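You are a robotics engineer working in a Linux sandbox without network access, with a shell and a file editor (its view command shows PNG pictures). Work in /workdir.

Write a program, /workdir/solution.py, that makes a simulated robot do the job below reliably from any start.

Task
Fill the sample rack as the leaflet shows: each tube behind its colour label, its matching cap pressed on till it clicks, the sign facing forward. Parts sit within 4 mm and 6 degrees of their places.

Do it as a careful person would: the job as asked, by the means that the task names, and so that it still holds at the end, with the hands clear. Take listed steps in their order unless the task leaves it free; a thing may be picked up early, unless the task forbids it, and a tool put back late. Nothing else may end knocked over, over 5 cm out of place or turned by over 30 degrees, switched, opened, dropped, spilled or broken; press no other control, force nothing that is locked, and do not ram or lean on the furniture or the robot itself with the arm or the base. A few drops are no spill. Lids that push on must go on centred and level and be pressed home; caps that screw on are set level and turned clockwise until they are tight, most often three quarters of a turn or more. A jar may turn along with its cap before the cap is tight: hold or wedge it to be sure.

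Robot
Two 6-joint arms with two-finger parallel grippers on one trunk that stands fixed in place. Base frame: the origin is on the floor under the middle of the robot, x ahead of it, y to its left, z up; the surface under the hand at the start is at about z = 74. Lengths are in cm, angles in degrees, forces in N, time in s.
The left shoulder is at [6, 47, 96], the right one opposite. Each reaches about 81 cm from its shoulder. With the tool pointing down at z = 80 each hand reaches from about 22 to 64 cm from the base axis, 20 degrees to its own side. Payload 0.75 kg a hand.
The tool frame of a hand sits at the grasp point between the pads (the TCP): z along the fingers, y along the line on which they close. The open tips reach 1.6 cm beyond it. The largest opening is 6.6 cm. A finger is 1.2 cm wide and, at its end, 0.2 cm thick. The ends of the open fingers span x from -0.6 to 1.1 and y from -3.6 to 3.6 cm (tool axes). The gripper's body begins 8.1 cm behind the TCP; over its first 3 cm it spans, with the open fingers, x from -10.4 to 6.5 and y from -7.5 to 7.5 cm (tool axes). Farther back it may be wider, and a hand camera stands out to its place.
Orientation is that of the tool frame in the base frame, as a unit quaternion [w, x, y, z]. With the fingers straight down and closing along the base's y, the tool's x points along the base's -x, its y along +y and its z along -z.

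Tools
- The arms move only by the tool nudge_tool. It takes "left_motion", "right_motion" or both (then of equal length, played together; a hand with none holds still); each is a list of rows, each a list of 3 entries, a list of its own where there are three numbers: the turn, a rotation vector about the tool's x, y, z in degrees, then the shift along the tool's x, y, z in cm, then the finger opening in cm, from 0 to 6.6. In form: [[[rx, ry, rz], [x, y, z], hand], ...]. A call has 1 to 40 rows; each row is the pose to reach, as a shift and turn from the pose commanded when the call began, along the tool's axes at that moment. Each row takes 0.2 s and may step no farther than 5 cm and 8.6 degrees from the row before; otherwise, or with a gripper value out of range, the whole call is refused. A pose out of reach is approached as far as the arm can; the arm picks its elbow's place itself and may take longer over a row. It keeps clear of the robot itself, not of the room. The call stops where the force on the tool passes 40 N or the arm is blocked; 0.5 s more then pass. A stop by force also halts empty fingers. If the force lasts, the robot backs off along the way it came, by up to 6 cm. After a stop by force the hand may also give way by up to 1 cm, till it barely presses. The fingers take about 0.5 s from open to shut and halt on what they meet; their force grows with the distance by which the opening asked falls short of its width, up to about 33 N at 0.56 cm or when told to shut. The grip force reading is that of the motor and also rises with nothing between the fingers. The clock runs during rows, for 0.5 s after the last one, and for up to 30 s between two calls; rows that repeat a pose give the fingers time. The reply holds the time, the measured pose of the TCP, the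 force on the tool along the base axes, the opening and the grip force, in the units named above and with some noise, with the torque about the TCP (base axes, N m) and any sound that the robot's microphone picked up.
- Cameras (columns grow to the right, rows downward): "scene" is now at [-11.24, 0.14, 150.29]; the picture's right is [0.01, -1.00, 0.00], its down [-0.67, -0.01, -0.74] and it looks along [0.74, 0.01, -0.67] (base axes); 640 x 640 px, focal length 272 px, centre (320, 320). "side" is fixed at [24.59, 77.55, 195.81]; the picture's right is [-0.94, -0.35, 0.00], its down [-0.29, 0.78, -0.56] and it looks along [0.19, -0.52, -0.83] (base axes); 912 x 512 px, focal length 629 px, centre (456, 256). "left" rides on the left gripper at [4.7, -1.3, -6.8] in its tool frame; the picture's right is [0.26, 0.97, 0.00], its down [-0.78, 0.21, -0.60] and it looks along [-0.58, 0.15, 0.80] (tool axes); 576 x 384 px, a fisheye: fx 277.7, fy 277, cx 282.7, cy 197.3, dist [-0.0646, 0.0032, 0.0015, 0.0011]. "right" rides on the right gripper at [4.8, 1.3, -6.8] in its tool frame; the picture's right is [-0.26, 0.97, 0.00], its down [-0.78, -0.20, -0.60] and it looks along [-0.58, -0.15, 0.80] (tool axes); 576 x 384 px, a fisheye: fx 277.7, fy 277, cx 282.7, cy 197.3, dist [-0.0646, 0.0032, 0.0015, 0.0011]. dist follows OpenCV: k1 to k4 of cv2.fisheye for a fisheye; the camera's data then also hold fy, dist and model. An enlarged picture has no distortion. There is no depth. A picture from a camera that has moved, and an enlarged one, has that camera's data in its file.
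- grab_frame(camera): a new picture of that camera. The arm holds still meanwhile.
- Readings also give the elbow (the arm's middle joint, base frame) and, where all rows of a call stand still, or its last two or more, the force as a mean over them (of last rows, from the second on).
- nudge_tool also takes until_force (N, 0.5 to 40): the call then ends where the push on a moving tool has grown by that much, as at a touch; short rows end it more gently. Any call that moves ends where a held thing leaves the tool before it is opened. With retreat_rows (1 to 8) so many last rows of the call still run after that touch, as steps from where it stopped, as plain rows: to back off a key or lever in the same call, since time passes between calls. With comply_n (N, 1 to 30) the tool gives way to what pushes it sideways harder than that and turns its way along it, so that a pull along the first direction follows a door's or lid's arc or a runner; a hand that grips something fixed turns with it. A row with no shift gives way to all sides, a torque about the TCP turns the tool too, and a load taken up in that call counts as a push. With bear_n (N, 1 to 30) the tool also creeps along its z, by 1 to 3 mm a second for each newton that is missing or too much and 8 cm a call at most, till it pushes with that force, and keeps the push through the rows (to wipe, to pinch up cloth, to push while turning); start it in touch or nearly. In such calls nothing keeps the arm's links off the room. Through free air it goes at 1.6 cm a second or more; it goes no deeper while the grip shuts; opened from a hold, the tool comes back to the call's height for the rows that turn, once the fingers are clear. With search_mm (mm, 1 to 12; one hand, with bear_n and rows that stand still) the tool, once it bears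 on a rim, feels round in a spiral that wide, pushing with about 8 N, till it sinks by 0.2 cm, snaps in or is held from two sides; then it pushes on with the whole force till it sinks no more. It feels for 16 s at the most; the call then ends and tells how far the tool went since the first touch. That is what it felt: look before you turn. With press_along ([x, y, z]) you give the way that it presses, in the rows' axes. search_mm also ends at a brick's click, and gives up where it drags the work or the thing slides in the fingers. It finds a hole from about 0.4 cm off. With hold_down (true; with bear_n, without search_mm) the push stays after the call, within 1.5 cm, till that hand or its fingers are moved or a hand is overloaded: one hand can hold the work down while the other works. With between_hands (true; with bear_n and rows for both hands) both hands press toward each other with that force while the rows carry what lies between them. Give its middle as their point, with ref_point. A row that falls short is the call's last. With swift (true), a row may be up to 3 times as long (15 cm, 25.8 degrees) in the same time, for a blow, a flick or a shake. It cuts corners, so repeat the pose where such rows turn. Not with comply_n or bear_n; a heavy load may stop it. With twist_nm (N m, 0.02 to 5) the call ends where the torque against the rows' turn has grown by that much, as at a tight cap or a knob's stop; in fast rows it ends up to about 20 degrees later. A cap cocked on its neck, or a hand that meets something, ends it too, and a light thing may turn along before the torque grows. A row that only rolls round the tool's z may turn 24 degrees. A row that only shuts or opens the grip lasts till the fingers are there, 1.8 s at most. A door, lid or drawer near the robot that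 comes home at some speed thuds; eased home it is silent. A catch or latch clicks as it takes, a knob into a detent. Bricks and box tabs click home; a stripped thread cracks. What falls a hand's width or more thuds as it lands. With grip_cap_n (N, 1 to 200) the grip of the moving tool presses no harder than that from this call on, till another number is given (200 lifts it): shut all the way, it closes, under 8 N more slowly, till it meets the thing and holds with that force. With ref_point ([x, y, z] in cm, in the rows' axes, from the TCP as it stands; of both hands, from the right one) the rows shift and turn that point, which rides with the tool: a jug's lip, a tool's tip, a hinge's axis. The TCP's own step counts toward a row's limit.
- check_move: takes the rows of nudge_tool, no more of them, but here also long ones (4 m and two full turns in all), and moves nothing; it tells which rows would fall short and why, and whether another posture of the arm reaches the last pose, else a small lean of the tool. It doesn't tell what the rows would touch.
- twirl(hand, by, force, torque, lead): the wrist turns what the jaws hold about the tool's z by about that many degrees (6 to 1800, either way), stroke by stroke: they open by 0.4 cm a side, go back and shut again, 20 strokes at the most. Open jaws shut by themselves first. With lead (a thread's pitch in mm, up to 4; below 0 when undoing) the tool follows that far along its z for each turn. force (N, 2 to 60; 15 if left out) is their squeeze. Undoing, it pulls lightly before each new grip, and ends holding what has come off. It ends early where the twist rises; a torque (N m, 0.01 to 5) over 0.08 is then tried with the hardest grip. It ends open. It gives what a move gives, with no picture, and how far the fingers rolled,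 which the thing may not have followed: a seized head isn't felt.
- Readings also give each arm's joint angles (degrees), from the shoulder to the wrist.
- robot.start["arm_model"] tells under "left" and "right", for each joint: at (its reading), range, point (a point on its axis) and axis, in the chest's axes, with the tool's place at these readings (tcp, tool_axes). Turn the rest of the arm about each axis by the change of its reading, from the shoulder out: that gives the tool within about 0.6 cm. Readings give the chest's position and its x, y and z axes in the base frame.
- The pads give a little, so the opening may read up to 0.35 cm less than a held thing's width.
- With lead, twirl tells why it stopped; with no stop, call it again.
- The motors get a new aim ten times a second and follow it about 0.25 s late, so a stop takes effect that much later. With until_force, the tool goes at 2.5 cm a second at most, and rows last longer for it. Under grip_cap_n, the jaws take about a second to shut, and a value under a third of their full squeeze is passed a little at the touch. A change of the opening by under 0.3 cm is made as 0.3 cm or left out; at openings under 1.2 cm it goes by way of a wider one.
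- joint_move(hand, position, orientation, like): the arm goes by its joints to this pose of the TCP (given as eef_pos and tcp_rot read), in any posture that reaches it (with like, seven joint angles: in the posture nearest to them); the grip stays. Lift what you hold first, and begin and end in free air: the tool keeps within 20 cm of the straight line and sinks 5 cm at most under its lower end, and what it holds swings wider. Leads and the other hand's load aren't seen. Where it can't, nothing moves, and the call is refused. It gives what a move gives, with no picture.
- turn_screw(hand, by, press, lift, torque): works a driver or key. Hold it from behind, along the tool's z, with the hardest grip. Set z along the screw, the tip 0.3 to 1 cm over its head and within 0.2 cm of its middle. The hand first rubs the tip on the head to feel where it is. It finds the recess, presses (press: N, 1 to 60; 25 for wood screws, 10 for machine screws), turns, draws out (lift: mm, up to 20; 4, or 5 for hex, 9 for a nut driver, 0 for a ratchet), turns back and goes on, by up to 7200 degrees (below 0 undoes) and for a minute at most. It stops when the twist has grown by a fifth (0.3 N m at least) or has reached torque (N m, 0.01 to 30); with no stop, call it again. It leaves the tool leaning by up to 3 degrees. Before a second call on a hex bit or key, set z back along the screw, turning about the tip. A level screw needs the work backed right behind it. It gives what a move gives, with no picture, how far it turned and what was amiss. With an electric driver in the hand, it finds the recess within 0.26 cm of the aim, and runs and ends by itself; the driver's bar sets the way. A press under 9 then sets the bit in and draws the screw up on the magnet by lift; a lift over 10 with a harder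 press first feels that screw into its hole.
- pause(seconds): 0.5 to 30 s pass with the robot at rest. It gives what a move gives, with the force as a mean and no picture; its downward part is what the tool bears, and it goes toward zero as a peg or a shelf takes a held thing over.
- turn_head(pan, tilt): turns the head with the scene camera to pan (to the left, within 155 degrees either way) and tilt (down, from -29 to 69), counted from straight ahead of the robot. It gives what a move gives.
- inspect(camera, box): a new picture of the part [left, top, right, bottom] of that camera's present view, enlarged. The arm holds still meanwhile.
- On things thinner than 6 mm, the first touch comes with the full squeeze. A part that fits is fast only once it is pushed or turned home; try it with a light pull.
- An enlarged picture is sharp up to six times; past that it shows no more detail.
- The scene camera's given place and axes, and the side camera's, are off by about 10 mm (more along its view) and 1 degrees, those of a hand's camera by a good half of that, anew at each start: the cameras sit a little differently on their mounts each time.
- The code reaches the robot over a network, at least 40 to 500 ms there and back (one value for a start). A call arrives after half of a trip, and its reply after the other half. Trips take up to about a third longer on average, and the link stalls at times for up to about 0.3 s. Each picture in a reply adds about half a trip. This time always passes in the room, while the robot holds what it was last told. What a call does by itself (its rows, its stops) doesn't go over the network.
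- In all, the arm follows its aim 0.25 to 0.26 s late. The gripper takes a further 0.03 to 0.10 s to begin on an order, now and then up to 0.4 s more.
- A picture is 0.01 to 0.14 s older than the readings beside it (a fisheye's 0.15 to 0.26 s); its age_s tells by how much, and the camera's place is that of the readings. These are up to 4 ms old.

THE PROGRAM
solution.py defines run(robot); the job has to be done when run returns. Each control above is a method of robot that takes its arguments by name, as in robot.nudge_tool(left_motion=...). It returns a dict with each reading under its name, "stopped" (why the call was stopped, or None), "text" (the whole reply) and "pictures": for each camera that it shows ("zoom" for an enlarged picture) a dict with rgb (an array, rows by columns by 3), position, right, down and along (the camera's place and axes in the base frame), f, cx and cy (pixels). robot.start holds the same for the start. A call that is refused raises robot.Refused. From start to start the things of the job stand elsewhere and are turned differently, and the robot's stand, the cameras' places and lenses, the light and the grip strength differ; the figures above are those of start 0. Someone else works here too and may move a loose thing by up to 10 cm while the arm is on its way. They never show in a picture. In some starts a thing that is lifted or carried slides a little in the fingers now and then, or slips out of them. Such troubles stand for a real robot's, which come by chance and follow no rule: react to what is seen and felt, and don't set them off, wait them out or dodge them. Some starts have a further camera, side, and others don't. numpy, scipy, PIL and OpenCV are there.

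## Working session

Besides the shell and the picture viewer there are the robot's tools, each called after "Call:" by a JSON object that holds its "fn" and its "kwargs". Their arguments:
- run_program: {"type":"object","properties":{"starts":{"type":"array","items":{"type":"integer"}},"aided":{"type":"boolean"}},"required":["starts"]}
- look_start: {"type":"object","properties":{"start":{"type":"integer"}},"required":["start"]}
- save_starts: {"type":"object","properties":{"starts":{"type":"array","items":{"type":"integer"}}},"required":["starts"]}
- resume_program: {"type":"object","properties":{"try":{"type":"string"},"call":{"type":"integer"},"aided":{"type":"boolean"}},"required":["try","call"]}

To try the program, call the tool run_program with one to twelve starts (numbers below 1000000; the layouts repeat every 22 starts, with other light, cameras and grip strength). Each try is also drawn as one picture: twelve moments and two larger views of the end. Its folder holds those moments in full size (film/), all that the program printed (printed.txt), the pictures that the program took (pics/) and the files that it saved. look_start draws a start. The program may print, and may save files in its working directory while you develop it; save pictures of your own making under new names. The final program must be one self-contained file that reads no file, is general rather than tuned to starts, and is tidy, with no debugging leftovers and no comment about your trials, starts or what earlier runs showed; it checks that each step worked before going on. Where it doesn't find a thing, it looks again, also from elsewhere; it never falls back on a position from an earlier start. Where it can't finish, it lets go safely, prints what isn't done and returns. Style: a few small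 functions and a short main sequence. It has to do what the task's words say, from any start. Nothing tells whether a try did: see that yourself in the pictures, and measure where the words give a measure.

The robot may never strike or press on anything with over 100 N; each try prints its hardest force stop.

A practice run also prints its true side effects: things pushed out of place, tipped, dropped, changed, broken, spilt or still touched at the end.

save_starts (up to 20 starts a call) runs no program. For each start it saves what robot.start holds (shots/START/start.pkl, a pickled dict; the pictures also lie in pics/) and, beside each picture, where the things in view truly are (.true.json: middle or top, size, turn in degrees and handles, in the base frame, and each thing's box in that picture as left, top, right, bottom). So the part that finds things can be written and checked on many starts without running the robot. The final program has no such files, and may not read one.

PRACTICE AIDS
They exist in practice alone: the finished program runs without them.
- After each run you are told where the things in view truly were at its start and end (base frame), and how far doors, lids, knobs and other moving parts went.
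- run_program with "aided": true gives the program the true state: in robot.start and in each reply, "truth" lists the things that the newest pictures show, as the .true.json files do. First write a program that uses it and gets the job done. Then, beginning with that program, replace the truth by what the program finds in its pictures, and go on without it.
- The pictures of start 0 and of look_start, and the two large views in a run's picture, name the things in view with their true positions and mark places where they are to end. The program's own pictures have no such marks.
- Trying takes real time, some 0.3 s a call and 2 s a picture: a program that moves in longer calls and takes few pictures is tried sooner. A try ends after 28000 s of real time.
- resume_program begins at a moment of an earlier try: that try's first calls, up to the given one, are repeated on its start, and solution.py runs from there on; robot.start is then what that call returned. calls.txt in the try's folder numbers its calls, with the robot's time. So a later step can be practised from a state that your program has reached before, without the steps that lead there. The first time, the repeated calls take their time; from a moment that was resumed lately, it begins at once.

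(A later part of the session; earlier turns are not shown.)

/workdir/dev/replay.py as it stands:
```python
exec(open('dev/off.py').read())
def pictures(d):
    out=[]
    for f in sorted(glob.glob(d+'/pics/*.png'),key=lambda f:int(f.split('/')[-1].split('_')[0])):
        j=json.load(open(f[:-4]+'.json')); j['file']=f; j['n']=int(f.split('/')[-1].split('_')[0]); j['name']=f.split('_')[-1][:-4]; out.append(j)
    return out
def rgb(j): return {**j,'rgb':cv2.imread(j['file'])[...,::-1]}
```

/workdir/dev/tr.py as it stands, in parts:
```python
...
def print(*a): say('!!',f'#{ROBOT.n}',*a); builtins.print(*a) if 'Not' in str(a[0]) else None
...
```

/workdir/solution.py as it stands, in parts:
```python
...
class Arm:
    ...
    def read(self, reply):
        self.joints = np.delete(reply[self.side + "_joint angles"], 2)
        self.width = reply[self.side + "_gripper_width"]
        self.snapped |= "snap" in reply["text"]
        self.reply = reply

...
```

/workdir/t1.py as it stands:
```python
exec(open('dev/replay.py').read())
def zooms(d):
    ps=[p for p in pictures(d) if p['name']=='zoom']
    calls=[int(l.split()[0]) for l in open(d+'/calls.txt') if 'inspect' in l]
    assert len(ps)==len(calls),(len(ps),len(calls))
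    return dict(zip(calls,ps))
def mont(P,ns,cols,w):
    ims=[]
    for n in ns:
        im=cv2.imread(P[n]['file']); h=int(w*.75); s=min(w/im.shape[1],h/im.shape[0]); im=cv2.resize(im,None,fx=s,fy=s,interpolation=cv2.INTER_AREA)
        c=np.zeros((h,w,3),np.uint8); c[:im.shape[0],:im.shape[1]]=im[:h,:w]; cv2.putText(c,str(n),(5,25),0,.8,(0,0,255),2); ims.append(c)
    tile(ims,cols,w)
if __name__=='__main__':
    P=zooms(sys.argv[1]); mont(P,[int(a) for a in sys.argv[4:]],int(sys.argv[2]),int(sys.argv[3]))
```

View /workdir/v/ends070.png

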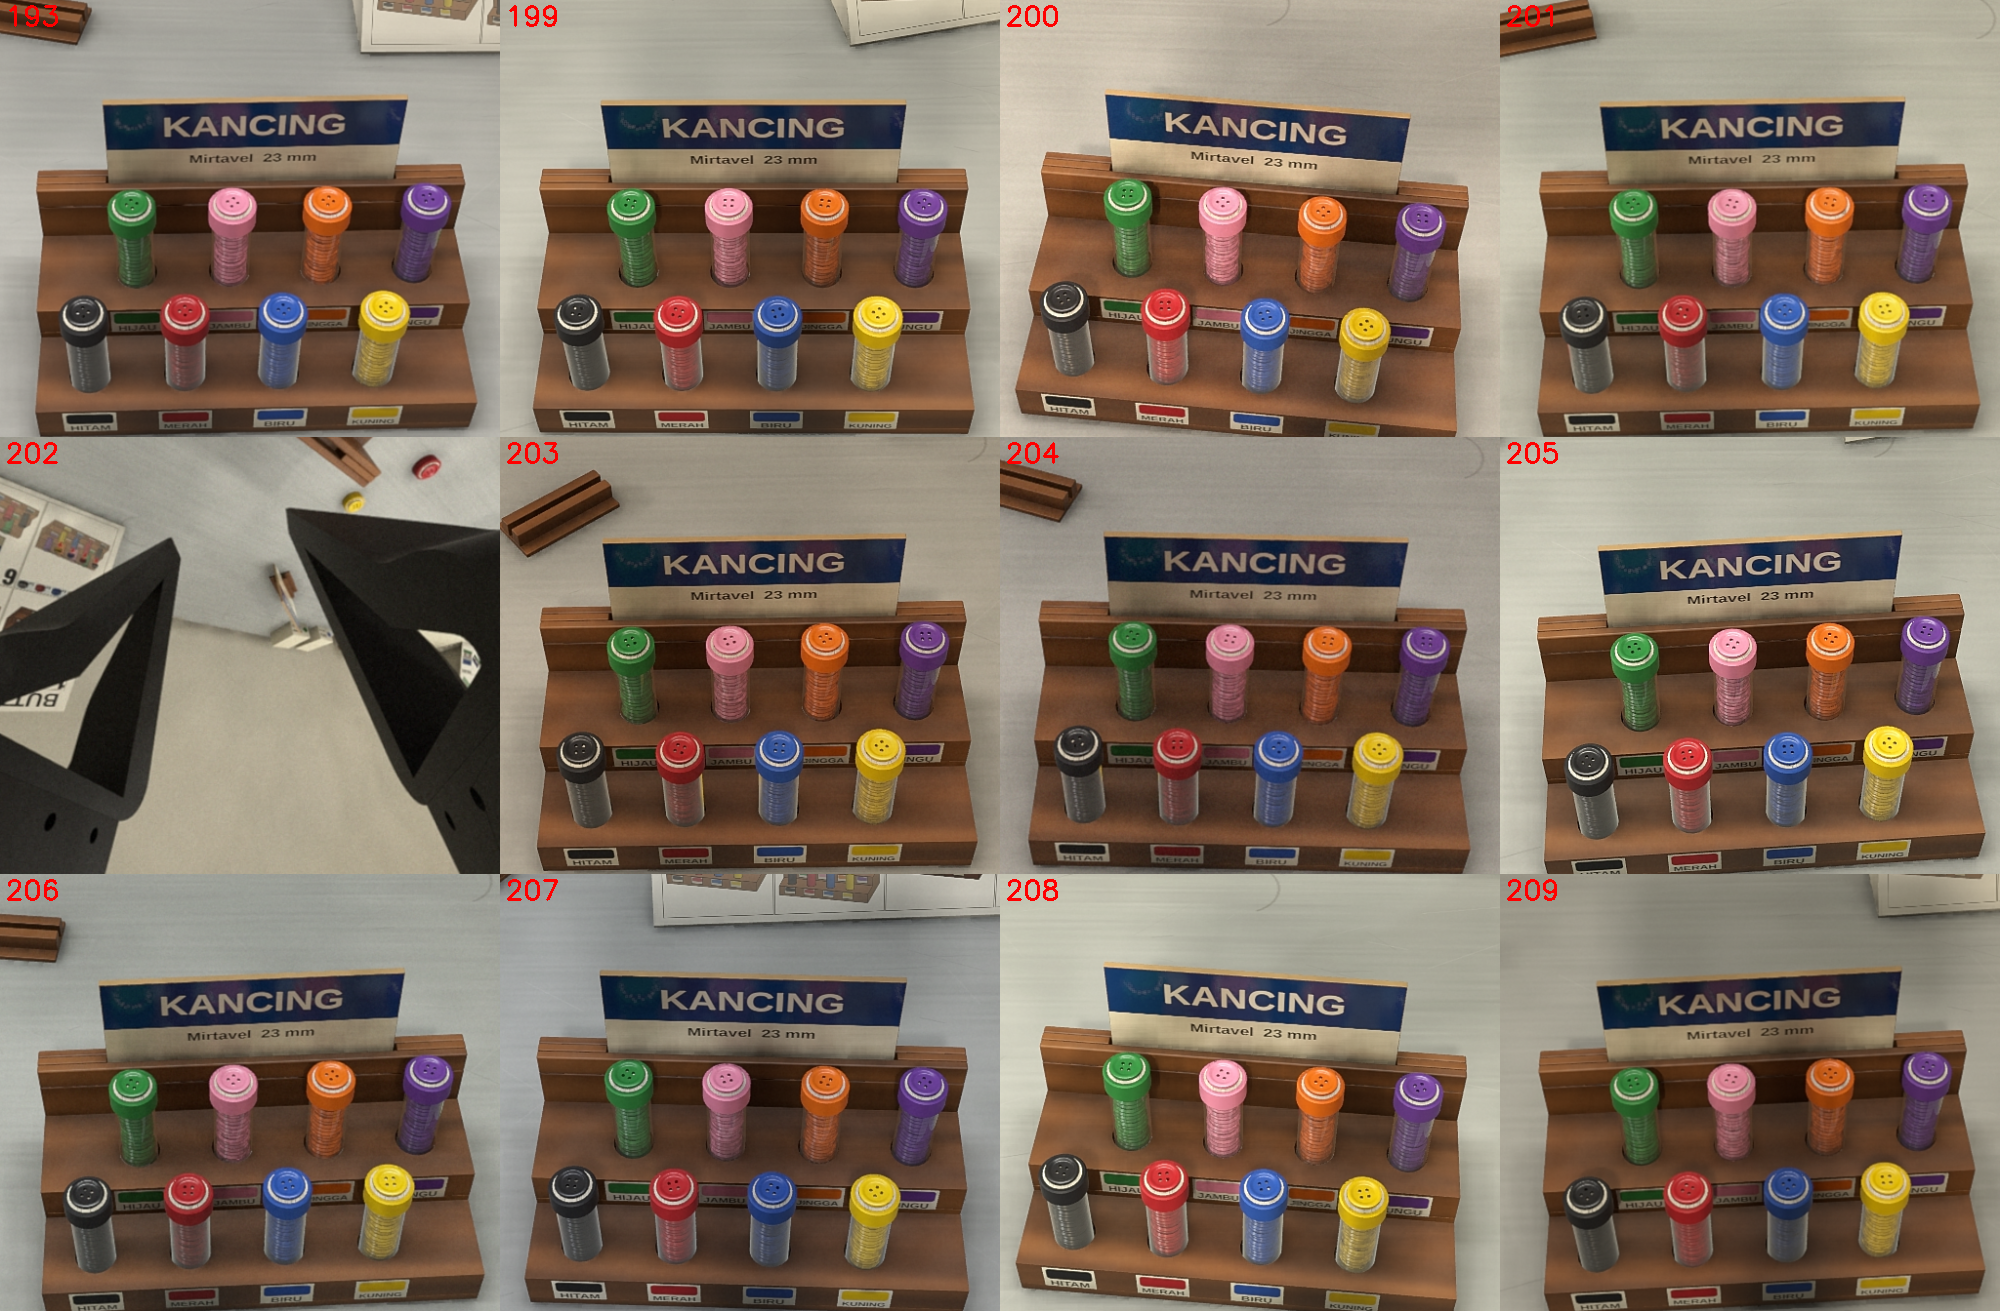

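```bash
cd /workdir && cmp solution.py final_070.py && echo SAME && wc -l solution.py && python -c "import ast;ast.parse(open('solution.py').read());print('parses')" && grep -nE "open\(|imwrite|truth|pickle|\.save|np\.load" solution.py; ls runs | tail -14; cat runs/070_start202/printed.txt | tail -40; python t1.py runs/070_start202 3 620 767 771 773 790 799
```

```text
SAME
1596 solution.py
parses
068_start193
069_start193
070_start193
070_start199
070_start200
070_start201
070_start202
070_start203
070_start204
070_start205
070_start206
070_start207
070_start208
070_start209
the black cap does not go home
could not find the black tube
could not find the black tube
could not find the black tube
could not find the black tube
the black cap is not where it was
the black tube is out of reach
could not find the black tube
Not done: black tube, black cap, red cap, blue cap, yellow cap, sign
```

View /workdir/v/m.png

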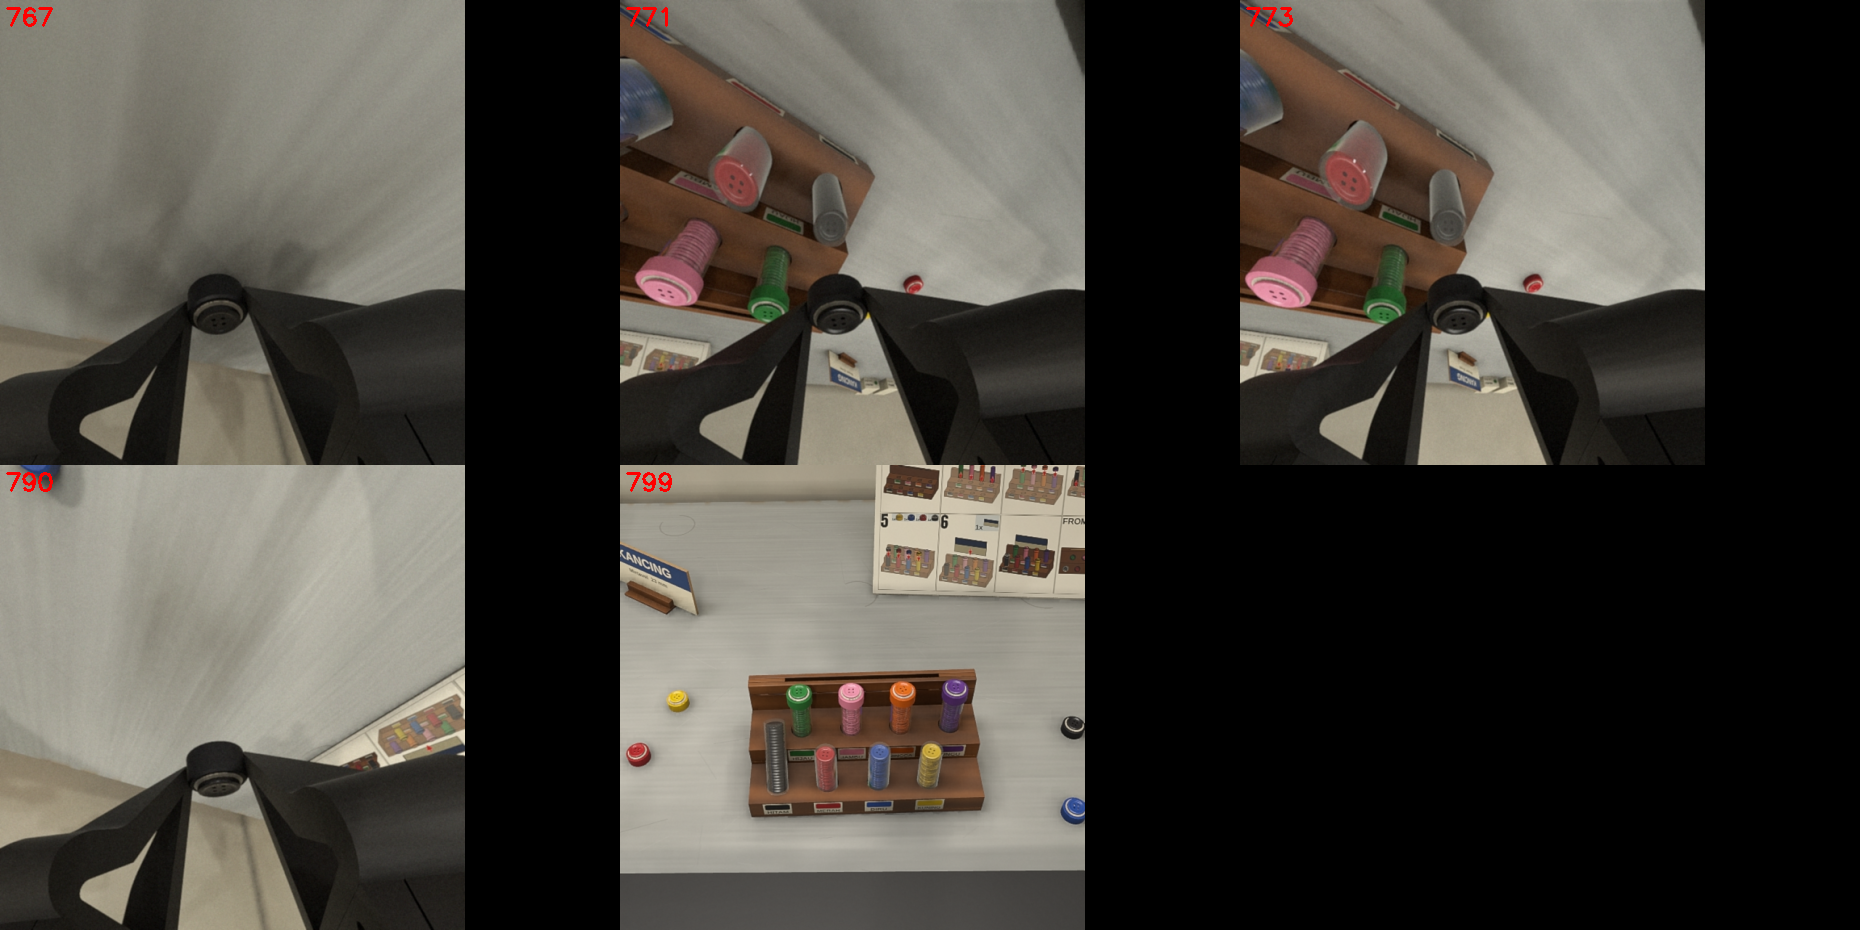

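```bash
cd /workdir && ls runs/070_start202 && sed -n 755,805p runs/070_start202/calls.txt | cut -c1-260
```

```text
calls.txt
film
film.png
pics
printed.txt
solution.py
755 1105.0 s joint_move
756 1108.6 s nudge_tool
757 1108.7 s inspect
758 1109.0 s inspect
759 1109.3 s inspect
760 1109.5 s inspect
761 1112.8 s nudge_tool
762 1112.9 s inspect
763 1115.9 s nudge_tool
764 1116.0 s inspect
765 1118.8 s nudge_tool
766 1120.4 s nudge_tool
767 1120.5 s inspect
768 1122.8 s nudge_tool
769 1123.7 s joint_move
770 1128.4 s nudge_tool
771 1128.5 s inspect
772 1129.8 s nudge_tool
773 1129.9 s inspect
774 1131.9 s nudge_tool
775 1133.3 s nudge_tool
776 1134.5 s nudge_tool
777 1135.8 s nudge_tool
778 1137.0 s nudge_tool
779 1143.9 s nudge_tool
780 1144.9 s nudge_tool
781 1149.0 s nudge_tool
782 1150.0 s nudge_tool
783 1151.2 s nudge_tool
784 1152.2 s nudge_tool
785 1154.5 s nudge_tool
786 1155.3 s joint_move
787 1157.6 s nudge_tool
788 1158.5 s joint_move
789 1161.9 s nudge_tool
790 1162.0 s inspect
791 1164.1 s nudge_tool
792 1165.7 s nudge_tool
793 1167.8 s nudge_tool
794 1168.8 s nudge_tool
795 1170.0 s nudge_tool
796 1172.2 s nudge_tool
797 1173.0 s joint_move
798 1175.7 s nudge_tool
799 1175.8 s inspect
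800 1176.0 s inspect
801 1176.3 s inspect
802 1178.4 s nudge_tool
803 1178.5 s inspect
804 1180.6 s nudge_tool
805 1182.7 s nudge_tool
```

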